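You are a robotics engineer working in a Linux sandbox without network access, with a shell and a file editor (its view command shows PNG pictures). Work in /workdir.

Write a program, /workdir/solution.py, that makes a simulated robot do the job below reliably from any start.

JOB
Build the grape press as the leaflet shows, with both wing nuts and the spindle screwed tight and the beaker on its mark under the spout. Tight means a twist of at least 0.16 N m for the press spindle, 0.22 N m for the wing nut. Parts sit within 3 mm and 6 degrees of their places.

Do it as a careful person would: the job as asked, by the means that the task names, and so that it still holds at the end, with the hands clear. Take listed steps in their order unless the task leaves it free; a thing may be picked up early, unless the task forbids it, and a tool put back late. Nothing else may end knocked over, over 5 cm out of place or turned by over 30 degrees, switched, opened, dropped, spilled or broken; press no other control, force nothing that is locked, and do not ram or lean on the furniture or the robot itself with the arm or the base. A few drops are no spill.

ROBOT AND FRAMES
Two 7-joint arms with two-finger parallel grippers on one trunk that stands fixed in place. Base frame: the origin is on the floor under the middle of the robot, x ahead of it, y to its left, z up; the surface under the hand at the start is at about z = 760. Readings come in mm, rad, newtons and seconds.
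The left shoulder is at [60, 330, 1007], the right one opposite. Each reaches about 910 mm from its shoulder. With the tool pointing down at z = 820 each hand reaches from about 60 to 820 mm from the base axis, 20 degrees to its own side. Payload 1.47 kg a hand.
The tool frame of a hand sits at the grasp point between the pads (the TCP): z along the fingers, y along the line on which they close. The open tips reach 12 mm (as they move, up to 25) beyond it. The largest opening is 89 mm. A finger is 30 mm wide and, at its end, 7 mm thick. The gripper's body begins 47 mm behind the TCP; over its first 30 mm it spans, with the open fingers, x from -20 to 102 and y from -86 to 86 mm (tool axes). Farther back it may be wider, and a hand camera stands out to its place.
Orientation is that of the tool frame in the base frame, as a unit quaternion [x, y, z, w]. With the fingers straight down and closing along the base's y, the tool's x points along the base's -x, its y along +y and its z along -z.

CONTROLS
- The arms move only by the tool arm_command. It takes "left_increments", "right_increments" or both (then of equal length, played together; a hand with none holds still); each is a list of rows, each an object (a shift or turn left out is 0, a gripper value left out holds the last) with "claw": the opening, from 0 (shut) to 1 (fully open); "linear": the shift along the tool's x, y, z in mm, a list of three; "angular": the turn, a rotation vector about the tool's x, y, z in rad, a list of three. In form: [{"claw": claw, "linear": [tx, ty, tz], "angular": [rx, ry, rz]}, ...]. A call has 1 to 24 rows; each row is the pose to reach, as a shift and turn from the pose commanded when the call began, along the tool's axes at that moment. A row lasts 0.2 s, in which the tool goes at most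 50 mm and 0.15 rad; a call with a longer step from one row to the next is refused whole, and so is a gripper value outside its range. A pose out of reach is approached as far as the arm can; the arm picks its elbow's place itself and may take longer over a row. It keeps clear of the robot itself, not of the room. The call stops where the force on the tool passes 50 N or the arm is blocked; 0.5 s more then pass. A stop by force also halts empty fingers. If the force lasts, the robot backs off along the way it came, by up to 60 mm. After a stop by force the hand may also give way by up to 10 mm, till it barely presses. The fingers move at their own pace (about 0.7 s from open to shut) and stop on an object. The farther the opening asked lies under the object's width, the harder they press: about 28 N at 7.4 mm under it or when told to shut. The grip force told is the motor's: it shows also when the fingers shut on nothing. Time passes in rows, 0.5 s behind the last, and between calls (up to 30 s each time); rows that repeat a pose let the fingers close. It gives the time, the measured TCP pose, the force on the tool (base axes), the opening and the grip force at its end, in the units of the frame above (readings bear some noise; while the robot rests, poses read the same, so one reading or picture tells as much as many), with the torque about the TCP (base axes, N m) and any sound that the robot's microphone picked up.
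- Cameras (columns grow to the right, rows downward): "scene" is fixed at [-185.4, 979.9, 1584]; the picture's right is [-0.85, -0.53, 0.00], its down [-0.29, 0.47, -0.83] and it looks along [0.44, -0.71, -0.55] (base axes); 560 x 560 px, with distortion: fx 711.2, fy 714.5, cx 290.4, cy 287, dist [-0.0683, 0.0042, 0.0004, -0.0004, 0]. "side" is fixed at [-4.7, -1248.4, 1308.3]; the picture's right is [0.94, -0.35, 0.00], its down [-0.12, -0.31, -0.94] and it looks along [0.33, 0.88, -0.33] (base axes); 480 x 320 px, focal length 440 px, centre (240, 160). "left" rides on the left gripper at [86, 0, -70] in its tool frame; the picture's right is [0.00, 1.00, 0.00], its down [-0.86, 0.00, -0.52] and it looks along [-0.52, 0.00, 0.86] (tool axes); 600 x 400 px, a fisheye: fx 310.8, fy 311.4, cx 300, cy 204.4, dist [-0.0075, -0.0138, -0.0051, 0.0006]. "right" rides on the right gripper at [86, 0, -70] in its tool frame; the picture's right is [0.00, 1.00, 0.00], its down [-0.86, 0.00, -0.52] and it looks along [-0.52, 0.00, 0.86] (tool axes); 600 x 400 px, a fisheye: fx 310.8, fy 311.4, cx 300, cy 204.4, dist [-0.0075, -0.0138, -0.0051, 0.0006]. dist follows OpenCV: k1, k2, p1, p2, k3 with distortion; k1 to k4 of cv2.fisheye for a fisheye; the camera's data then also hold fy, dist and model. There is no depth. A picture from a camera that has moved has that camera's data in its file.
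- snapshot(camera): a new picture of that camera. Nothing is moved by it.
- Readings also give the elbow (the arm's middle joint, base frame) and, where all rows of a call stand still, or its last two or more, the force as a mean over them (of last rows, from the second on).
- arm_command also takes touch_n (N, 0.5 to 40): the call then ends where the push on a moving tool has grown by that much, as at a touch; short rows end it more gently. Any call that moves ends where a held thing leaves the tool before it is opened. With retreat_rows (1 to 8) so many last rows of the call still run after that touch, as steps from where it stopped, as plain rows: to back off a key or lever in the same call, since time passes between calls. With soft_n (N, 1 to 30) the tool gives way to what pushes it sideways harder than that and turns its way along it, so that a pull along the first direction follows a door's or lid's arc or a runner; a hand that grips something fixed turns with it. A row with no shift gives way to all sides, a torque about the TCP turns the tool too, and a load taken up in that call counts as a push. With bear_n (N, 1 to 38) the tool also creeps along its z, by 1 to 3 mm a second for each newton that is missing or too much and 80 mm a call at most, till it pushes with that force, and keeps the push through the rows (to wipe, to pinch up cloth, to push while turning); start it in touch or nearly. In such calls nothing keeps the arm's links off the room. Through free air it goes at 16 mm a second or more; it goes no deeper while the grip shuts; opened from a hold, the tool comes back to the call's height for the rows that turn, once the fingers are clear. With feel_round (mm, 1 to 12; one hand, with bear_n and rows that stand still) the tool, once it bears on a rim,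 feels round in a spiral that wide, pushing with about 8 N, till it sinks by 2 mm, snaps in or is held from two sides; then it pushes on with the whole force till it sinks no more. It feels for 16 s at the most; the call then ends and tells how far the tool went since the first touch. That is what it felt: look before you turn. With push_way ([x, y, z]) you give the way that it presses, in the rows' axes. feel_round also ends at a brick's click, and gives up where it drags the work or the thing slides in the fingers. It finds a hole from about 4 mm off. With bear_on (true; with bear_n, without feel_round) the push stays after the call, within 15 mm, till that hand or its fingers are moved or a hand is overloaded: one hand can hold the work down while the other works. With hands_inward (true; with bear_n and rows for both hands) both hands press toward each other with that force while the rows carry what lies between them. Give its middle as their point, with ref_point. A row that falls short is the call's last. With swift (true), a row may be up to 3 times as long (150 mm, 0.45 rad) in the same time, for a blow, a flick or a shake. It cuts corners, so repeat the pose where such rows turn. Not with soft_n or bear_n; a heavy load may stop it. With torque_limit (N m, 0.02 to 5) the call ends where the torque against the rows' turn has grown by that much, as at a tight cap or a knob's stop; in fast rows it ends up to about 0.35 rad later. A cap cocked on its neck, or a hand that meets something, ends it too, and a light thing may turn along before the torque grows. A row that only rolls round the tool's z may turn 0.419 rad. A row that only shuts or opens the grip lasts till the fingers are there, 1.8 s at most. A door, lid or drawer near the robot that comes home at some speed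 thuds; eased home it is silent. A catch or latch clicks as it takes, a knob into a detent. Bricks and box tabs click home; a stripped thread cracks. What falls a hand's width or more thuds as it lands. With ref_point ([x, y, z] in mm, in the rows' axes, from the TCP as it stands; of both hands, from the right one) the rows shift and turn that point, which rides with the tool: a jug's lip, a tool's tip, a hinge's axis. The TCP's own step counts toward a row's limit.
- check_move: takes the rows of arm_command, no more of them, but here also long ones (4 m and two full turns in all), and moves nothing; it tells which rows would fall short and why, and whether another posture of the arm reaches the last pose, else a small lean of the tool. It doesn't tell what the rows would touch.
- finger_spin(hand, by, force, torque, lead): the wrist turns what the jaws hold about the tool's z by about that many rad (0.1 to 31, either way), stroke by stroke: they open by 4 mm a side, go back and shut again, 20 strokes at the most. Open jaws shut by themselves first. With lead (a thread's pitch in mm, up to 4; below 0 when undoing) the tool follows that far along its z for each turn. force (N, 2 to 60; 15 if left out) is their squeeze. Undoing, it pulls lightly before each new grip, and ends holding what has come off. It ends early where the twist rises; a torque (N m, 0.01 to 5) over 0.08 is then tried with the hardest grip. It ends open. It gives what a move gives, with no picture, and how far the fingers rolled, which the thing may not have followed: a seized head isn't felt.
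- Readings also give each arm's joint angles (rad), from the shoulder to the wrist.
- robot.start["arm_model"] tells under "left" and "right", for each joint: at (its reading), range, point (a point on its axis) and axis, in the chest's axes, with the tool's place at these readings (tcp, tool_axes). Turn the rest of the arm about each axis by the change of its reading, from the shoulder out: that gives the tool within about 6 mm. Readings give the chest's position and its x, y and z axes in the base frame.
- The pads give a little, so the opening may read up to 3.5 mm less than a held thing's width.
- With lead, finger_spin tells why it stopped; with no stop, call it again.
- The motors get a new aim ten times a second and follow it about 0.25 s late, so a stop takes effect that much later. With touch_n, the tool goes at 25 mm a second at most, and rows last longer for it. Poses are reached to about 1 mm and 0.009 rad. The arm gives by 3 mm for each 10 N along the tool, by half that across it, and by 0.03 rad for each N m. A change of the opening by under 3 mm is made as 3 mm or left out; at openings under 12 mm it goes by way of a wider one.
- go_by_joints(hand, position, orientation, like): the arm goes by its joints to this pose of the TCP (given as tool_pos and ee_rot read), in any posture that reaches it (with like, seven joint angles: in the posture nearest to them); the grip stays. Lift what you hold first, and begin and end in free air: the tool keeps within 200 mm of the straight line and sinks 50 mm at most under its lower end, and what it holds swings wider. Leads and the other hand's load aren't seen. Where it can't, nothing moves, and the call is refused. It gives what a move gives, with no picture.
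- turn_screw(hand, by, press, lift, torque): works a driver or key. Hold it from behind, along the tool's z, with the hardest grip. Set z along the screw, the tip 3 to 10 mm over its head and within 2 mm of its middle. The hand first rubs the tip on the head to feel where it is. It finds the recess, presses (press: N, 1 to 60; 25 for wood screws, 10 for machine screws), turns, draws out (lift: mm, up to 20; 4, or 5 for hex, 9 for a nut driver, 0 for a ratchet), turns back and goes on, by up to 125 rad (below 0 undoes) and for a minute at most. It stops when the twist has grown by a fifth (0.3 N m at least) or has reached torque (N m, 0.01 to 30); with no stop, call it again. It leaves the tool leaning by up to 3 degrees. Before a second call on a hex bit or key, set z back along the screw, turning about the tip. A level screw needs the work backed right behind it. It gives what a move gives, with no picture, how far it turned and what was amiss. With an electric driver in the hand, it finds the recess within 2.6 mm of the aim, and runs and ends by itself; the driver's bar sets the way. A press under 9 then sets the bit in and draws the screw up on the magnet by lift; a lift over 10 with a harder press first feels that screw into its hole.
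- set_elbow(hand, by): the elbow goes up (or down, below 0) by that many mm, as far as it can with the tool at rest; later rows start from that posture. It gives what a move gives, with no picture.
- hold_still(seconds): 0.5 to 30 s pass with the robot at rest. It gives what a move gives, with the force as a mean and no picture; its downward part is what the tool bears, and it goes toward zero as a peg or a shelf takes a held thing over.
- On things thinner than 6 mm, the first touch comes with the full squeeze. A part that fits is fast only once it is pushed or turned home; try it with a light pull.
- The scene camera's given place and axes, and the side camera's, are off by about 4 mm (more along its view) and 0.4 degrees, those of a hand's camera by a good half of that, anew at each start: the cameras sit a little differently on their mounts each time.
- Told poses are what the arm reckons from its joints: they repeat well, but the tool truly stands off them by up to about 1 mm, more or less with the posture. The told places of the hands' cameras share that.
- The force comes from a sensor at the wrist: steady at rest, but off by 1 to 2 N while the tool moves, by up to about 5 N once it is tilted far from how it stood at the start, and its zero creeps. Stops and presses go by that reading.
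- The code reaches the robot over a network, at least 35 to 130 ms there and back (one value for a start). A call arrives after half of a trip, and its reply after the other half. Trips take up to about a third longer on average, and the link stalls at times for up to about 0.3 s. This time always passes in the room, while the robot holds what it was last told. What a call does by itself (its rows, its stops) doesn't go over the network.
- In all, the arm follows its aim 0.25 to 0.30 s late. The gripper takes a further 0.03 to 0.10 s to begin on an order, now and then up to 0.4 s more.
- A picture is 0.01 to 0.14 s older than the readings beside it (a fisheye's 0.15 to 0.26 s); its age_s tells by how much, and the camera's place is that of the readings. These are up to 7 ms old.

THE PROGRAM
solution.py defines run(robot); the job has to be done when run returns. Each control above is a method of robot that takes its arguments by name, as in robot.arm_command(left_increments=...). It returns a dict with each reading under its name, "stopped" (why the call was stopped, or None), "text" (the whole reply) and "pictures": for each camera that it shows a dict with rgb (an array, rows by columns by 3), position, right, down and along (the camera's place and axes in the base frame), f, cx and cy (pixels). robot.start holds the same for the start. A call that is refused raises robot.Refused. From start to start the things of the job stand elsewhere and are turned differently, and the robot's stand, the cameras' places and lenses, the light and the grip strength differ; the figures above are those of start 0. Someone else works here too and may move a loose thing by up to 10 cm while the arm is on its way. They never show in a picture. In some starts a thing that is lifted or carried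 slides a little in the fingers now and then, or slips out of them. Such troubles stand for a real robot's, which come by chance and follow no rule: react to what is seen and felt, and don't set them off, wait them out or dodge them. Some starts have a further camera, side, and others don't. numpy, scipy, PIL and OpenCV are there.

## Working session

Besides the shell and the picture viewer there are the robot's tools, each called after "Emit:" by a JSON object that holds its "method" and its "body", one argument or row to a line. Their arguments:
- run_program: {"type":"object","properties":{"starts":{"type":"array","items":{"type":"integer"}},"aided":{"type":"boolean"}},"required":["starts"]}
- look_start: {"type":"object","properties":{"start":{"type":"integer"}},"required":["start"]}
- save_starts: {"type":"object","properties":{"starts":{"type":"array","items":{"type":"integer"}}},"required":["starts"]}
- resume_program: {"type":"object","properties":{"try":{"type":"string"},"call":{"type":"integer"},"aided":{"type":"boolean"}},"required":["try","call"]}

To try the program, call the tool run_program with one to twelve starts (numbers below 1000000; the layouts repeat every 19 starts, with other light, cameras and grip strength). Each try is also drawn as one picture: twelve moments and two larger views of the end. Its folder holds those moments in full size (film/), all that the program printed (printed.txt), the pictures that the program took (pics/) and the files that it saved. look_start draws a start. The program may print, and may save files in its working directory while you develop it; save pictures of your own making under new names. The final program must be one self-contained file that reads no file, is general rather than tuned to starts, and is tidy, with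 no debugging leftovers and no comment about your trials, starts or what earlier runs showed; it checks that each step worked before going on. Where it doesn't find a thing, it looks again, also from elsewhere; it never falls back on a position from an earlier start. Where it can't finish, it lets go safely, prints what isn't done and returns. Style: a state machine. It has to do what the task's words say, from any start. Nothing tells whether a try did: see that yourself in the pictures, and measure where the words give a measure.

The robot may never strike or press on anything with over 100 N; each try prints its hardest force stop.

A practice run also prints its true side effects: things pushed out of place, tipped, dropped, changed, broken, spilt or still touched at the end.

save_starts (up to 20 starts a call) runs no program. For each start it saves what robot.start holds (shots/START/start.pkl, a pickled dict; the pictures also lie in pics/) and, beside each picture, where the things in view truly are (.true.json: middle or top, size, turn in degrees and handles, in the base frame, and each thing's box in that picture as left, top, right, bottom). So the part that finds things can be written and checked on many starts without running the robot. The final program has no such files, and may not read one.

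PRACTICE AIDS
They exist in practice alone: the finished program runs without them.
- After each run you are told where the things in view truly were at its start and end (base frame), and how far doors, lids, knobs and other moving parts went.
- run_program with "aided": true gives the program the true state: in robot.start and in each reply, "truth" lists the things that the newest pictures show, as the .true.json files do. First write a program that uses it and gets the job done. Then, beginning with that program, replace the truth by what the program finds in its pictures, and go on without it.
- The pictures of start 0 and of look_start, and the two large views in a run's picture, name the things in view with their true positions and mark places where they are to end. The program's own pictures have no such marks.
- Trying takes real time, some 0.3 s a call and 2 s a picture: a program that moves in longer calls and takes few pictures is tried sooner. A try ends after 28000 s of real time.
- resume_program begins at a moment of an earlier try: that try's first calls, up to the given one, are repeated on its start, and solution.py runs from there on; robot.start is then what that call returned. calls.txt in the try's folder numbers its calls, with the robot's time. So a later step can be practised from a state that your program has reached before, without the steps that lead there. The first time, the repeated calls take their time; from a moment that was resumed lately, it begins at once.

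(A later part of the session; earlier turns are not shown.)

```bash
cd /workdir; cat src/g_plan.py src/h_steps.py
```

```text
# ---------------------------------------------------------------- grips

FREE = 20.0
SLACK = 10.0
ACROSS_X = turn(EZ * math.pi / 2)


def lean(T):
    """How far a tool is from pointing straight down."""
    return math.pi - tilt_of(T)


class Grip:
    """A way to hold a part: the tool's pose in the part's frame."""

    def __init__(self, pinch, T, cost):
        self.T, self.cost = T, cost
        self.width, self.least, self.risk = pinch.width, pinch.least, pinch.risk


class Pinch:
    """Two opposite faces of a part, across the y of a frame; xs and zs bound where they may be held.

    skew: how far each face lies aside of the other, along x. risk: how readily the part turns out of the pinch.
    least: the smallest opening at which the shut fingers still hold the part.
    """

    TURNS = [turn(EY * k * math.pi / 12) @ turn(EZ * flip) for k in range(24) for flip in (0, math.pi)]

    def __init__(self, T, width, xs, zs, cost=0.0, skew=0.0, step=2.5, risk=0.0, least=None):
        self.T, self.width, self.cost, self.step, self.risk = T, width, cost, step, risk
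        self.least = least or max(0.45 * width, width - 6)
        self.patches = np.array([grid(np.linspace(*xs, 5) + side * skew, [0], np.linspace(*zs, 5)) for side in (-1, 1)])

    @functools.cache
    def grips(self, k):
        """The grips with the tool in the k-th turn about the closing axis, the firmest first."""
        x, _, z = np.moveaxis(self.patches @ self.TURNS[k][:3, :3], 2, 0)
        out = []
        for aside, depth in grid(span(15, 1.2 * self.step), np.arange(z.min() + 2, z.max() + 8, self.step)):
            inside = np.minimum(15 - np.abs(x - x.mean() - aside), np.minimum(depth - z, 34 - depth + z))
            cover = np.clip(inside / 4, 0, 1).mean(1).min()
            if cover > 0.25:
                tcp = pose((x.mean() + aside, 0, depth - finger_tip(self.width)))
                cost = self.risk + 1.5 * (1 - cover) ** 2 + 0.012 * abs(aside) + 0.003 * (depth - z.min())
                out.append(Grip(self, self.T @ self.TURNS[k] @ tcp, cost))
        return sorted(out, key=lambda grip: grip.cost)


def rough_pinches(thing, heading):
    """Level pinches across a part as it lies, from all round, whatever faces they meet."""
    for spin in spins(18, math.pi):
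        T = inv(thing.T) @ flat(*thing.centre, heading) @ spin
        corners = apply(inv(T), thing.kind.corners)
        ends = corners[[corners[:, 1].argmin(), corners[:, 1].argmax()]]
        width, askew = ends[1, 1] - ends[0, 1], np.linalg.norm((ends[1] - ends[0])[::2])
        if width < OPEN - SLACK:
            yield Pinch(T @ pose(ends.mean(0)), width, (-3, 3), (-3, 3), askew / width, step=1.5, least=2.5)


def spins(count, period=2 * math.pi):
    return [turn(EZ * period * k / count) for k in range(count)]


def flips(height):
    return [np.eye(4), pose((0, 0, height), rot(EX * math.pi))]


PINCHES = {
    STAVE: [Pinch(flip @ across, width, (-half, half), zs, cost + extra) for flip in flips(76)
            for across, width, half, cost in ((ACROSS_X, 9, 12, 0), (np.eye(4), 28, 3, 0.2))
            for zs, extra in (((54, 73), 0), ((34, 54), 0.5))]
    + [Pinch(pose((0, 0, 38), rot(EX * math.pi / 2)), 76, (-2.5, 2.5), (-12, 12), 1, step=1.5)],
    HOOP: [Pinch(spin, 7, (69, 88), (1, 15)) for spin in spins(2)]
    + [Pinch(spin @ pose((0, 64.5, 0)), 5.3, (-10, 10), (1, 15), 1) for spin in spins(8)],
    RING: [Pinch(spin, 7, (69, 88), (1, 13)) for spin in spins(2)]
    + [Pinch(spin @ pose((0, 59.5, 0)), 15, (-10, 10), (5, 19), 1) for spin in spins(8)],
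    PLUNGER: [Pinch(spin, 24, (0, 0), zs, cost) for spin in spins(6, math.pi)
              for zs, cost in (((57, 75), 0), ((35, 55), 0.5))],
    YOKE: [Pinch(ACROSS_X, 30, (x - 10, x + 10), (2, 17), abs(x) / 80) for x in (0, -40, 40)],
    NUT: [Pinch(turn(EZ * roll) @ ACROSS_X, 39.7, (-0.5, 0.5), (15, 21), 0, 13 * roll, 1, 4 * abs(roll))
          for roll in (0, -0.13, 0.13, -0.26, 0.26)]
    + [Pinch(np.eye(4), 17, (-2, 2), (4, 12), 0.1)]
    + [Pinch(pose((0, 0, 11.1), rot(EX * math.pi / 2)), 22.2, xs, (-1.5, 1.5), cost, skew, 1.2)
       for xs, skew, cost in (((-1, 1), 10.5, 0.2), ((7, 12), 0, 0.8), ((-12, -7), 0, 0.8))],
    SPINDLE: [Pinch(spin, width, (0, 0), zs, cost) for spin in spins(12, math.pi)
              for width, zs, cost in ((51.5, (-2, 11), 0), (21.4, (-17, -6), 0.6), (9.5, (-45, -25), 1))]
    + [Pinch(spin @ pose((0, 0, 4.1), rot(EX * math.pi / 2)), 15.8, (-8, 8), (13, 23), 0.7) for spin in spins(12)],
    BEAKER: [Pinch(spin, 48, (0, 0), (14, 34)) for spin in spins(6, math.pi)],
}
SYMMETRIES = {
    STAVE: [spin @ flip for spin in spins(2) for flip in flips(76)],
    HOOP: [spin @ flip for spin in spins(2) for flip in flips(16)],
    RING: spins(2), YOKE: spins(2), PLUNGER: spins(12), NUT: spins(12), SPINDLE: spins(12), BEAKER: spins(12),
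}


# ---------------------------------------------------------------- planning a carry

class Place:
    """Where a part is to be put down: the poses that will do, how deep it sinks in, and its way in from aside."""

    def __init__(self, poses, entry=0.0, aside=np.zeros(3), final=False):
        self.poses, self.entry, self.aside, self.final = poses, entry, aside, final


class Carry:
    """A planned carry. The ways are rows of tool poses from the work out into free air."""

    def __init__(self, cost, arm, thing, grip, place, goal, ways, postures):
        self.cost, self.arm, self.thing, self.grip, self.place, self.goal = cost, arm, thing, grip, place, goal
        self.approach, self.lift, self.lower, self.leave = ways
        self.q_pick, self.q_place = postures


def load_balls(gap, kind=None, hold=None):
    """Balls round the hand and the part in it, in the tool's frame."""
    hand = hand_balls(round(gap), False)[0]
    return hand if kind is None else np.vstack([hand, placed(kind.balls, hold)])


def way_out(T, direction, room, balls, least=30.0):
    """Tool poses along a direction, up to the first one in free air."""
    way = [T]
    for far in np.arange(15, 240, 15):
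        way.append(shifted(T, far * direction))
        if far >= least and room.clearance(placed(balls, way[-1]), FREE) >= FREE:
            return way
    return None


class Planner:
    """Finds an arm and a grip that take a part from where it lies to a place."""

    def __init__(self, arms, scene, thing, margin, failed=(), but=(), pinches=()):
        self.arms, self.thing, self.margin, self.failed = arms, thing, margin, failed
        self.pinches = list(pinches) or PINCHES[thing.kind]
        self.room = scene.room(thing, *but, fenced=margin > 0)
        self.own = Room(thing.kind.shape.solids)
        self.measured, self.reached = {}, {}

    @staticmethod
    def bearing(T):
        return tuple(np.rint(T[:3, :2].ravel() * 40))

    def postures(self, arm, T):
        key = (arm, *np.rint(T[:3, 3] / 40), self.bearing(T))
        if key not in self.reached:
            self.reached[key] = arm.chain.postures(T)
        return self.reached[key]

    def clearance(self, room, tool, gap):
        """The hand's clearance. A pose too near one that was found cramped needs no measuring."""
        earlier = self.measured.setdefault((room, gap, self.bearing(tool)), [])
        for position, clearance in earlier:
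            far = math.dist(position, tool[:3, 3])
            if far < 0.3 or clearance + far < self.margin:
                return clearance
        earlier.append((tuple(tool[:3, 3]), room.hand_clearance(tool, gap, self.margin)))
        return earlier[-1][1]

    def elbow_room(self, grip, goal):
        """The hand's clearance at both ends together, or None if it doesn't fit in, open or shut."""
        least = [6.0, 6.0]
        for gap, (end, T) in itertools.product((grip.width + SLACK, grip.width), enumerate((self.thing.T, goal))):
            least[end] = min(least[end], self.clearance(self.room, T @ grip.T, gap))
            if least[end] < self.margin:
                return None
        return sum(least) if self.clearance(self.own, grip.T, grip.width + SLACK) >= self.margin else None

    def doubt(self, grip):
        """What speaks against a grip that is like those that have failed (each an arm and its tool's pose)."""
        gaps = [apart(self.thing.T @ grip.T, tool) for _, tool in self.failed]
        return sum(0.6 * max(0, 1 - far / 12 - angle / 0.5) for far, angle in gaps)

    def ways(self, grip, T, aside):
        """For the part at a pose: the ways out of the open hand and of the loaded hand, or None."""
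        kind, tool, gap = self.thing.kind, T @ grip.T, grip.width + SLACK
        empty = way_out(tool, -tool[:3, 2], Room(self.room.solids + kind.shape.bodies(T)), load_balls(gap), 45)
        loaded = way_out(shifted(tool, aside), EZ, self.room, load_balls(grip.width, kind, inv(grip.T)))
        if empty and loaded and all(self.clearance(self.room, step, width) >= self.margin - 0.7
                                    for width, way in ((grip.width, loaded), (gap, empty)) for step in way[:7]):
            return empty, loaded
        return None

    def posture(self, arm, first, second):
        """The strain and the posture with which an arm goes in along one way and out along another."""
        for q in self.postures(arm, first[0]):
            q = arm.chain.solve(first[-1], q, stiff=40)
            path = q is not None and arm.chain.follow([first[-1], first[0], second[-1]], q)
            if path and all(arm.chain.clear(q, load_balls(OPEN), self.room, 14) for q in path):
                return max(map(arm.chain.strain, path)), q
        return None

    def options(self, place):
        """The tool's turns at both ends that are worth trying, the most upright first."""
        out = []
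        for pinch in self.pinches:
            for k, turned in enumerate(Pinch.TURNS):
                tool = pinch.T @ turned
                if (low := lean(self.thing.T @ tool)) < 1.2:
                    out += [(pinch.cost + 0.7 * low ** 2 + 0.6 * high ** 2, pinch, k, goal)
                            for goal in place.poses if (high := lean(goal @ tool)) < 1.75]
        return sorted(out, key=lambda option: option[0])

    def carries(self, grip, place, goal, cost):
        """The carries with one grip, one for each arm that can do it."""
        arms = [arm for arm in self.arms if all(self.postures(arm, T @ grip.T) for T in (self.thing.T, goal))]
        near = apart(self.thing.T, goal)[0] < 25
        here = arms and self.ways(grip, self.thing.T, place.aside * near)
        there = here and self.ways(grip, goal, place.aside)
        for arm in arms if there else ():
            start = self.posture(arm, *here)
            end = start and self.posture(arm, *there[::-1])
            if end:
                bias = 0.1 * self.arms.index(arm) + 0.15 * sum(arm is failed for failed, _ in self.failed)
                yield Carry(cost + 0.4 * max(start[0], end[0]) ** 2 + bias, arm, self.thing,
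                            grip, place, goal, (*here, *there[::-1]), (start[1], end[1]))

    def carry(self, place):
        """The best carry to a place, or None."""
        found, bound = [], np.inf
        for base, pinch, k, goal in self.options(place):
            if base > bound or len(found) > 12:
                break
            fitting = []
            for grip in pinch.grips(k):
                if base + grip.cost > bound or len(fitting) > 8:
                    break
                if (room := self.elbow_room(grip, goal)) is not None:
                    fitting.append((base + grip.cost + 0.05 * (12 - room) + self.doubt(grip), grip))
            for cost, grip in sorted(fitting, key=lambda pair: pair[0])[:3]:
                if cost < bound and (carries := list(self.carries(grip, place, goal, cost))):
                    found += carries
                    bound = min(carry.cost for carry in found) - 0.08
                    break
        return min(found, key=lambda carry: carry.cost, default=None)

    def shove(self, table_edge):
        """An arm, its posture and a stroke of its shut fingers that pushes the part out into the open; or None."""
        thing = self.thing
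        corners = apply(thing.T, thing.kind.corners)
        low, top = corners[:, 2].min(), corners[:, 2].max()
        walls = Room([table_edge, *(solid for solid in self.room.solids if solid.corners[:, 2].max() > low + 4)])

        def openness(*shifts):
            return np.mean([walls.clearance(placed(thing.kind.balls, shifted(thing.T, by)), 20) for by in shifts])
        ways = [(openness(8 * way, 18 * way, 30 * way) - openness(np.zeros(3)), way) for way in circle(1, 0, 12)]
        for gain, way in sorted(ways, key=lambda pair: -pair[0]):
            behind = thing.centre + way * (((corners - thing.centre) @ way).min() - 15)
            for z, side, arm in itertools.product(np.arange(low + 2, top - 3, 2), (1, -1), self.arms) if gain > 4 else ():
                start = downward((*behind[:2], z + finger_tip(0)), math.atan2(side * way[0], -side * way[1]))
                stroke = [shifted(start, far * way + up * EZ) for far, up in ((0, 90), (0, 0), (18, 0), (36, 0), (28, 90))]
                if all(self.room.hand_clearance(T, 0, 1) >= 1 for T in stroke):
                    if posture := self.posture(arm, stroke[1::-1], stroke[3:]):
                        return arm, posture[1], stroke
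        return None


# ---------------------------------------------------------------- changing the grip

ON_SIDE = turn(EX * math.pi / 2)
RESTS = {
    STAVE: [(turn(EY * math.pi / 2), SYMMETRIES[STAVE])],
    NUT: [(np.eye(4), spins(12)), (ON_SIDE, spins(2))],
    SPINDLE: [(turn(EX * 1.22), spins(6))],
    BEAKER: [(np.eye(4), spins(12)), (ON_SIDE, spins(12))],
    **{kind: [(np.eye(4), SYMMETRIES[kind])] for kind in (HOOP, RING, YOKE, PLUNGER)},
}


def holders(kind, rack):
    """The places on the rack that hold a part ready for a firm grip."""
    if kind is STAVE:
        return [Place([rack @ pose((x, y, BOARD)) @ same for same in SYMMETRIES[kind]], 15)
                for y in span(104, 52) for x in RAILS[::-1]]
    if kind is NUT:
        return [Place([rack @ flat(x, y, 792.3, yaw) @ ON_SIDE @ same for same in spins(2)])
                for y in (-70, 20) for x in RAILS[::-1] for yaw in (0, math.pi)]
    return [Place([rack @ pose(BLOCK + 18 * EZ) @ same for same in spins(12)], 38)] if kind is SPINDLE else []


def perches(scene, thing, rests, places=()):
    """Free places to put a part down for a new grip: of those given, and on the trays in each way of resting."""
    kind, places, spots = thing.kind, list(places), []
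    standing = Room([body for body in scene.bodies(thing) if body.corners[:, 2].max() > BOARD + 1])
    for tray in (MAT, RACK):
        points = apply(scene.one(tray).T, grid(span(100, 20), span(80, 20), [BOARD]))
        spots.append(max(points, key=lambda point: standing.clearance(np.array([[*point, 0]]), 120)))
    for (rest, symmetries), point in itertools.product(rests, spots):
        on_ground = shifted(rest, -np.array([*apply(rest, kind.middle)[:2], apply(rest, kind.corners)[:, 2].min()]))
        for spin in spins(6) if tilt_of(rest) > 0.1 or len(symmetries) < 4 else spins(1):
            places.append(Place([pose(point) @ spin @ on_ground @ same for same in symmetries]))
    others = scene.room(thing, scene.one(RACK), scene.one(MAT), fenced=False)
    return [place for place in places if others.clearance(placed(kind.balls, place.poses[0]), 6) >= 6
            and min(far + 50 * angle for far, angle in (apart(T, thing.T) for T in place.poses)) > 20]


def detour(arms, scene, thing, place, margin, failed):
    """A carry to a perch from which a part can be taken to its place; else to any perch, or None."""
    planner, fallback = Planner(arms, scene, thing, margin, failed), None
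    for perch in perches(scene, thing, RESTS[thing.kind], holders(thing.kind, scene.one(RACK).T))[:16]:
        if carry := planner.carry(perch):
            if Planner(arms, scene, Thing(thing.kind, carry.goal), margin, but=[thing]).carry(place):
                return carry
            fallback = fallback or carry
    return fallback


def best_carry(arms, scene, things, place, margin, failed):
    """A carry for the first part that has one: straight to its place if the grip is firm, else by way of a perch."""
    for thing in things:
        carry = Planner(arms, scene, thing, margin, failed).carry(place)
        if not carry or carry.grip.cost > 0.3:
            other = detour(arms, scene, thing, place, margin, failed)
            carry = other if other and (not carry or other.grip.cost < carry.grip.cost - 0.15) else carry
        if carry:
            return carry
    return None


def rough_carry(arms, scene, thing, margin, failed):
    """A carry of a part that lies too cramped for its proper grips, just as it lies, out into the open."""
    planner = Planner(arms, scene, thing, margin, failed, pinches=rough_pinches(thing, yaw_of(scene.one(RACK).T)))
    carries = (planner.carry(perch) for perch in perches(scene, thing, [(pose(matrix=thing.T[:3, :3]), spins(1))]))
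    return next(filter(None, carries), None)


# ---------------------------------------------------------------- the leaflet's steps

class Thread:
    """How a part is screwed down: its pitch, how far it sinks and the twist (N m) that it is given.

    Its head looks alike after a turn by period. It is held across its width, the fingertips at
    the height tips, and the fingers pass round it when they are opened to sweep.
    """

    def __init__(self, pitch, sink, twist, period, width, tips, sweep):
        self.pitch, self.sink, self.twist = pitch, sink, twist
        self.period, self.width, self.tips, self.sweep = period, width, tips, sweep


class Step:
    """One part and its seat, in the frame of the press; within is how far off it may be seen there."""

    def __init__(self, kind, seat, entry, push, aside=(0, 0, 0), thread=None, within=2.5):
        self.kind, self.seat, self.entry, self.push, self.within = kind, seat, entry, push, within
        self.aside, self.thread = np.array(aside, float), thread

    def place(self, press):
        return Place([press @ self.seat @ symmetry for symmetry in SYMMETRIES[self.kind]],
                     self.entry, press[:3, :3] @ self.aside, final=True)

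    def seatings(self, press):
        """The poses in which the part may be seen in its seat."""
        if not self.thread:
            return [press @ self.seat]
        period, sink = self.thread.period, self.thread.sink
        return [press @ shifted(self.seat, -EZ * sunk) @ spin
                for sunk in np.linspace(0, sink, round(sink / 3)) for spin in spins(round(period / 0.35), period)]

    def nearest(self, T):
        """The way of sitting in the seat that is most like a pose on the press."""
        if len(SYMMETRIES[self.kind]) > 4:
            sunk = np.clip(self.seat[2, 3] - T[2, 3], 0, self.thread.sink if self.thread else 0)
            return flat(*self.seat[:2, 3], self.seat[2, 3] - sunk, yaw_of(T))
        return min((self.seat @ same for same in SYMMETRIES[self.kind]), key=lambda seat: apart(seat, T)[1])

    def fits(self, T):
        """Whether a pose on the press is near enough to the seat."""
        seat = self.nearest(T)
        off = math.dist(apply(seat, self.kind.middle), apply(T, self.kind.middle))
        return off < self.within and apart(seat, T)[1] < (0.16 if self.thread else 0.08)


NUT_THREAD = Thread(pitch=1.25, sink=7.5, twist=0.37, period=math.pi, width=17, tips=4, sweep=52)
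SPINDLE_THREAD = Thread(pitch=2, sink=13, twist=0.25, period=math.pi / 3, width=51.5, tips=-6, sweep=63)
STEPS = [
    *(Step(STAVE, slot_frame(k) @ pose((0, 0, PLATE - 16)), 16, 10) for k in (0, 1, -1, 2, -2, 3, -3, 4, -4, 5)),
    Step(HOOP, pose((0, 0, PLATE)), 60, 8),
    Step(RING, pose((0, 0, PLATE + 44)), 16, 8),
    Step(PLUNGER, pose((0, 0, PLATE)), 63, 6),
    Step(YOKE, pose((0, 0, SHOULDER)), 32, 8),
    *(Step(NUT, pose((0, y, ROD_TOP - 6.5)), 6.5, 5, thread=NUT_THREAD) for y in (100, -100)),
    Step(SPINDLE, pose((0, 0, SHOULDER + 49)), 25, 5, thread=SPINDLE_THREAD),
    Step(BEAKER, pose(MARK), 0, 4, aside=(-22, 0, 3), within=1.8),
]
```

```bash
cd /workdir; cat src/i_pilot.py; sed -n 1,230p src/j_job.py
```

```text
# ---------------------------------------------------------------- through free air

CRUISE = TABLE + 110
BERTH = 12.0


def eye_pose(point, distance, heading, slant):
    """The tool pose whose camera faces a point from the side of a heading, slant off the vertical."""
    T = downward((0, 0, 0), heading, slant - math.asin(-MOUNT[0, 2]))
    eye = T @ MOUNT
    return shifted(T, point - distance * eye[:3, 2] - eye[:3, 3])


class Pilot:
    """Takes one arm at a time through free air, while the other is parked."""

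    def __init__(self, arms, scene):
        self.arms, self.scene, self.active = arms, scene, list(arms)
        self.phase = 0.0

    @staticmethod
    def ascent(arm, T, q, balls):
        """Tool poses and postures over a pose, from cruising height up."""
        stops, least = [], max(0, CRUISE - placed(balls, T)[:, 2].min())
        for rise in least + np.arange(0, 260, 50):
            high = shifted(T, rise * EZ)
            q = arm.chain.solve(high, q, stiff=40)
            if q is None or (rise > least and arm.chain.strain(q) > 1.1):
                break
            stops.append((high, q))
        return stops

    @staticmethod
    def clear(arm, start, end, balls, room):
        """Whether an arm can swing from one posture to another."""
        for q in np.linspace(start, end, 3 + int(np.abs(end - start) @ (16, 16, 12, 14, 8, 8, 4)))[1:-1]:
            hand = placed(balls, arm.chain.pose(q))
            if hand[:, 2].min() < CRUISE - 25 or room.clearance(hand, BERTH) < BERTH:
                return False
            if not arm.chain.clear(q, balls, room, BERTH):
                return False
        return True

    def route(self, arm, T, q, balls, room):
        """The tool poses and postures between which an arm swings on its way to a pose."""
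        ups, downs = self.ascent(arm, arm.aim, arm.q, balls) or [(arm.aim, arm.q)], self.ascent(arm, T, q, balls)
        for i, j in sorted(itertools.product(range(len(ups)), range(len(downs))), key=sum):
            if self.clear(arm, ups[i][1], downs[j][1], balls, room):
                return [ups[i], downs[j]]
        for (_, start), (_, end) in zip(ups[-1:], downs[-1:]):
            for shoulder, elbow in ((-0.4, 1.9), (-0.1, 1.2), (-0.7, 1.6)):
                via = (start + end) / 2
                via[[1, 3]] = shoulder, elbow
                if self.clear(arm, start, via, balls, room) and self.clear(arm, via, end, balls, room):
                    return [ups[-1], (arm.chain.pose(via), via), downs[-1]]
        raise Trouble('there is no free way for the arm')

    def travel(self, arm, T, q, gap=None, held=None, hold=None):
        """Goes to a tool pose in free air; gap is the opening wanted there."""
        self.park(next(other for other in self.arms if other is not arm))
        self.active = [arm]
        self.fly(arm, T, q, gap, held, hold)

    def fly(self, arm, T, q, gap=None, held=None, hold=None):
        balls = load_balls(arm.gap, held and held.kind, hold)
        (first, start), *stops = self.route(arm, T, q, balls, self.scene.room(held))
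        moving = apart(first, arm.aim)[0] < 1 or arm.glide(first)
        for stop, end in stops:
            pieces = 1 + int(np.abs(end - start)[:6].max() / 1.3)
            for k in range(1, pieces + 1):
                moving = moving and arm.swing(start + (end - start) * k / pieces, stop if k == pieces else None)
            start = end
        if apart(T, stops[-1][0])[0] > 1 or (gap and abs(gap - arm.gap) > 2):
            moving = moving and arm.glide(T, gap=gap)
        if not moving or apart(arm.T, T)[0] > 8:
            raise Trouble(f'the {arm.name} arm was stopped on its way')

    def park(self, arm):
        if arm in self.active:
            self.fly(arm, arm.chain.pose(arm.chain.parking), arm.chain.parking)
            self.active.remove(arm)

    def outlooks(self, arm, point, distance, slants):
        """For each slant, a pose and posture from which an arm's camera sees a point; as unlike as may be."""
        room, balls = self.scene.room(), load_balls(OPEN)
        blockers = [body for body in self.scene.bodies() if body.distance(point) > 15]
        chosen, bearings, headings = [], [], list(self.phase + np.arange(12) * math.pi / 6)
        for slant in slants:
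            options = []
            for heading in headings:
                T = eye_pose(point, distance, heading, slant)
                eye, hand = (T @ MOUNT)[:3, 3], placed(balls, T)
                if room.clearance(hand, FREE) < FREE or any(body.hides(point[None], eye)[0] for body in blockers):
                    continue
                for q in arm.chain.postures(T)[:1]:
                    if arm.chain.clear(q, balls, room, FREE):
                        novelty = min([abs(wrap(heading - other)) for other in bearings], default=2)
                        effort = arm.chain.strain(q) ** 2 + 0.1 * abs(q[4]) + 0.02 * abs(q[6] - arm.q[6])
                        options.append((effort - min(novelty, 2), heading, T, q))
            if options:
                _, heading, T, q = min(options, key=lambda option: option[0])
                headings.remove(heading), bearings.append(heading), chosen.append((T, q))
        return sorted(chosen, key=lambda outlook: outlook[1][6], reverse=bool(arm.q[6] > 0))

    def look_at(self, point, distance, slants, arm=None):
        """Pictures of a point from several sides, never twice from the same places."""
        self.phase += 0.2
        best = []
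        for each in [arm] if arm else sorted(self.arms, key=lambda each: each not in self.active):
            for far in (distance, distance + 60, distance + 130):
                if len(best) < len(slants) and len(outlooks := self.outlooks(each, point, far, slants)) > len(best):
                    arm, best = each, outlooks
        views = []
        for T, q in best:
            with contextlib.suppress(Trouble):
                self.travel(arm, T, q, OPEN)
                views.append(arm.look())
        return views


# ---------------------------------------------------------------- the job

ALL_ROUND = (0.55, 0.3, 0.15, 0.5)
TWO_SIDES = (0.25, 0.25)
CLOSE_UP = (0.35, 0.45, 0.3)
FEELERS = np.vstack([np.zeros((1, 3)), circle(1.7, 0, 6), circle(3.4, 0, 10, 0.3)])
SETBACKS = 10


class Job:
    """The state machine: each state is a method that does its work and gives the next state."""

    def __init__(self, robot):
        self.robot = robot
        self.right, self.left = self.arms = [Arm(robot, 'right'), Arm(robot, 'left')]
        self.scene = Scene([arm.chain.shoulder for arm in self.arms])
        self.pilot = Pilot(self.arms, self.scene)
        self.todo, self.press_in_doubt = list(STEPS), False
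        self.arm = self.right
        self.thing = self.carry = self.stroke = self.hold = self.goal = self.near = None
        self.opening, self.setbacks, self.shoves, self.failed = OPEN, 0, 0, []

    def run(self, state=None):
        state = state or self.find_press
        while state:
            try:
                state = state()
            except (Trouble, self.robot.Refused) as trouble:
                print(f'{self.step.kind.name}, {state.__name__}: {trouble}')
                state = self.after_trouble(state)

    def after_trouble(self, state):
        self.setbacks += 1
        if state == self.give_up:
            return self.report
        if self.setbacks > SETBACKS:
            return self.give_up
        return state if state in (self.find_press, self.survey_mat, self.survey_rack) else self.recover

    @property
    def step(self):
        return self.todo[0]

    @property
    def press(self):
        return self.scene.one(PRESS).T

    # -- finding things

    def locate(self, kind, arm, centre, half, distance, views=()):
        """Finds one of the big things near a place, looking from more and more sides. Gives the pictures."""
        views = list(views)
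        for aside in (np.zeros(3), *circle(half, 0, 4)):
            if self.scene.one(kind) or (views and self.scene.search(kind, views, centre, half, count=3)):
                return views
            views = views[-2:] + self.pilot.look_at(centre + aside, distance, TWO_SIDES, arm)
        raise Trouble(f'the {kind.name} is nowhere to be seen')

    def calibrate(self, arm):
        """Puts a hand camera's mount right, and the press's pose with it."""
        arm.camera = Camera(STEADY)
        views = self.pilot.look_at(apply(self.press, (0, 0, PLATE)), 280, ALL_ROUND, arm)
        fit = self.scene.fit_press(views, self.press, 5, camera=arm.camera)
        if len(views) < 3 or fit.match < 0.7 - 0.04 * self.setbacks:
            arm.camera = Camera()
            raise Trouble(f'the {arm.name} camera has no clear view of the press')
        self.scene.move_press(fit.T)

    def survey(self, tray, arm, side, kinds, small, nooks):
        """Finds a tray beside the press and the parts on it; small ones from close by."""
        views = self.locate(tray, arm, self.press[:3, 3] + (-35, 290 * side, BOARD), 130, 330)
        T = self.scene.one(tray).T
        if tray is RACK:
            self.scene.find_staves(views)
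        for kind in kinds:
            self.scene.search(kind, views, T[:3, 3], 230, self.missing(kind))
        for nook in nooks:
            views += self.pilot.look_at(apply(T, nook), 230, (0.35, 0.35), arm)
        self.scene.search(small, views, apply(T, np.mean(nooks, 0)), 170, self.missing(small), count=4 * len(nooks))

    def missing(self, kind):
        return sum(step.kind is kind for step in self.todo) - len(self.scene.loose(kind))

    def inspect(self, kind, point):
        """Pictures of a place from close by. What they show to have moved is followed."""
        top = self.scene.room(fenced=False).ground(point[None, :2], 900)[0]
        views = self.pilot.look_at(np.array([*point[:2], max(point[2], top)]), 200 + kind.radius, CLOSE_UP)
        for thing in self.scene.review(views) if len(views) > 1 else ():
            if fit := self.scene.search_closely(thing.kind, views, thing.centre, 90):
                self.scene.note(thing.kind, (self.scene.settled(thing.kind, fit) or fit).T)
        return views

    def confirm(self, kind, views, poses):
        """Notes and gives a part if the pictures show it in one of some poses."""
        poses = [T for T in poses if self.scene.is_new(kind, T)]
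        if not poses or not kind.shown_by(fit := self.scene.recognise(kind, views, poses, (3, 3, 3, 0.1, 0.1, 0.1))):
            return None
        if kind.lugs or not self.step.fits(inv(self.press) @ fit.T):
            fit = self.scene.settled(kind, fit) or fit
        return self.scene.note(kind, fit.T)

    def seek(self, kind, near, likely):
        """Looks for a part: in some likely poses, round a place, then all over the work table."""
        tiles = apply(self.press, grid((-110, 70), span(540, 180), [BOARD]))
        for tile in (near, *sorted(tiles, key=lambda tile: math.dist(tile, near))):
            views = self.inspect(kind, tile)
            if self.missing(kind) < 1:
                return self.scene.loose(kind)[-1]
            thing = self.confirm(kind, views, [T for T in likely if math.dist(T[:2, 3], tile[:2]) < 130])
            if not thing and (fit := self.scene.search_closely(kind, views, tile, 140)):
                thing = self.confirm(kind, self.inspect(kind, apply(fit.T, kind.middle)), [fit.T])
            if thing:
                return thing
        return None

    def find_press(self):
        self.scene.things.clear()
        views = self.locate(PRESS, self.right, np.array([520, -100, TABLE]), 250, 440)
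        self.locate(LEAFLET, self.right, self.press[:3, 3] + (240, -50, TABLE), 130, 440, views)
        for arm in self.arms[::-1]:
            self.calibrate(arm)
        return self.survey_mat

    def survey_mat(self):
        self.survey(MAT, self.right, -1, (RING, HOOP, BEAKER), NUT, [(-100, -130, BOARD), (20, -130, BOARD)])
        return self.survey_rack

    def survey_rack(self):
        self.survey(RACK, self.left, 1, (YOKE, PLUNGER), SPINDLE, [BLOCK - 20 * EZ])
        return self.next_step

    # -- from one step to the next

    def next_step(self):
        self.thing, self.carry, self.setbacks, self.shoves, self.failed = None, None, 0, 0, []
        self.near = (self.scene.one(MAT if self.step.kind in (HOOP, RING, NUT, BEAKER) else RACK)).centre
        return self.plan if self.scene.loose(self.step.kind) else self.find

    def step_done(self):
        self.todo.pop(0)
        return self.next_step if self.todo else self.finish

    def find(self):
        """Forgets where the part was and looks for it anew."""
        likely = self.step.seatings(self.press) if self.carry else []
        likely += [holder.poses[0] for holder in holders(self.step.kind, self.scene.one(RACK).T)]
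        if self.thing in self.scene.things:
            self.scene.things.remove(self.thing)
            likely.append(self.thing.T)
        self.thing = self.seek(self.step.kind, self.near, likely)
        if self.thing is None:
            if self.scene.loose(self.step.kind):
                return self.plan
            self.setbacks += 3
            raise Trouble('it is nowhere to be seen')
        return self.seated if self.step.fits(inv(self.press) @ self.thing.T) else self.plan

    def plan(self):
        """Chooses a part, an arm and a grip; where the part lies too cramped for a good one, a shove."""
        loose = sorted(self.scene.loose(self.step.kind), key=lambda thing: math.dist(thing.centre, self.press[:3, 3]))
        things, place = [self.thing] if self.thing else loose, self.step.place(self.press)
        carry = best_carry(self.arms, self.scene, things, place, 0.3, self.failed)
        self.thing = carry.thing if carry else things[0]
        self.near = self.thing.centre
        if (not carry or carry.grip.risk) and self.shoves < 2:
            self.stroke = Planner(self.arms, self.scene, self.thing, 0.3).shove(self.scene.table_edge())
            if self.stroke:
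                return self.shove
        makeshifts = [lambda: rough_carry(self.arms, self.scene, self.thing, 0.3, self.failed),
                      lambda: best_carry(self.arms, self.scene, [self.thing], place, -1.5, self.failed),
                      lambda: rough_carry(self.arms, self.scene, self.thing, -1.5, self.failed)]
        for makeshift in np.roll(makeshifts, -(len(self.failed) // 2)):
            carry = carry or makeshift()
        if not carry:
            raise Trouble('no grip fits in')
        self.carry, self.arm = carry, carry.arm
        return self.approach

    def shove(self):
        self.shoves += 1
        self.arm, q, (high, start, *_, end, away) = self.stroke
        self.pilot.travel(self.arm, high, q)
        self.arm.jaws(0)
        self.arm.glide(shifted(start, 30 * EZ), touch_n=8)
        self.arm.trim()
        self.arm.feel(start, 3)
        self.arm.glide(shifted(end, EZ * (self.arm.aim[2, 3] - start[2, 3] + 0.5)), pace=4, touch_n=8)
        self.arm.glide(away)
        self.near = self.near + (end - start)[:3, 3] * 0.7
        return self.find

    # -- taking a part to its place

    def approach(self):
        """Brings the open hand over the part and makes sure that the part is still there."""
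        carry, thing = self.carry, self.thing
        self.opening = carry.grip.width + SLACK
        self.failed.append((self.arm, carry.approach[0]))
        self.pilot.travel(self.arm, carry.approach[-1], carry.q_pick, self.opening)
        fit = self.scene.recognise(thing.kind, [self.arm.look()], [thing.T], (2, 2, 0.4, 1e-3, 1e-3, 1e-3), thing)
        if fit.match < 0.4 or apart(fit.T, thing.T)[0] > 4.5:
            raise Trouble('it is not where it was')
        thing.move(fit.T)
        return self.grasp

    def grasp(self):
        arm, grip = self.arm, self.carry.grip
        tool = self.thing.T @ grip.T
        arm.glide(tool @ pose((0, 0, -32)), touch_n=8)
        arm.trim()
        idle = arm.force
        free = arm.feel(tool, 5)
        if apply(inv(arm.T), tool[:3, 3])[2] > 3:
            raise Trouble('the fingers met something')
        if free and self.scene.room(self.thing).hand_clearance(shifted(tool, -2 * EZ), self.opening, 0) < 0:
            arm.feel(shifted(tool, -3 * EZ), 2.5)
        arm.jaws(0)
        if not self.grips():
            raise Trouble('the fingers did not take it')
        self.hold = shifted(inv(grip.T), apply(inv(arm.T), tool[:3, 3]) * (1, 0, 1))
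        aside = (self.carry.lift[0] - self.carry.approach[0])[:3, 3]
        free = arm.glide(shifted(arm.aim, aside), shifted(arm.aim, aside + 20 * EZ), touch_n=10)
        self.make_sure_of_hold()
        print('    load', arm.force - idle)
        if not free or idle[2] - arm.force[2] > self.thing.kind.weight + 1.5:
            raise Trouble('it is caught on something')
        return self.transport
```

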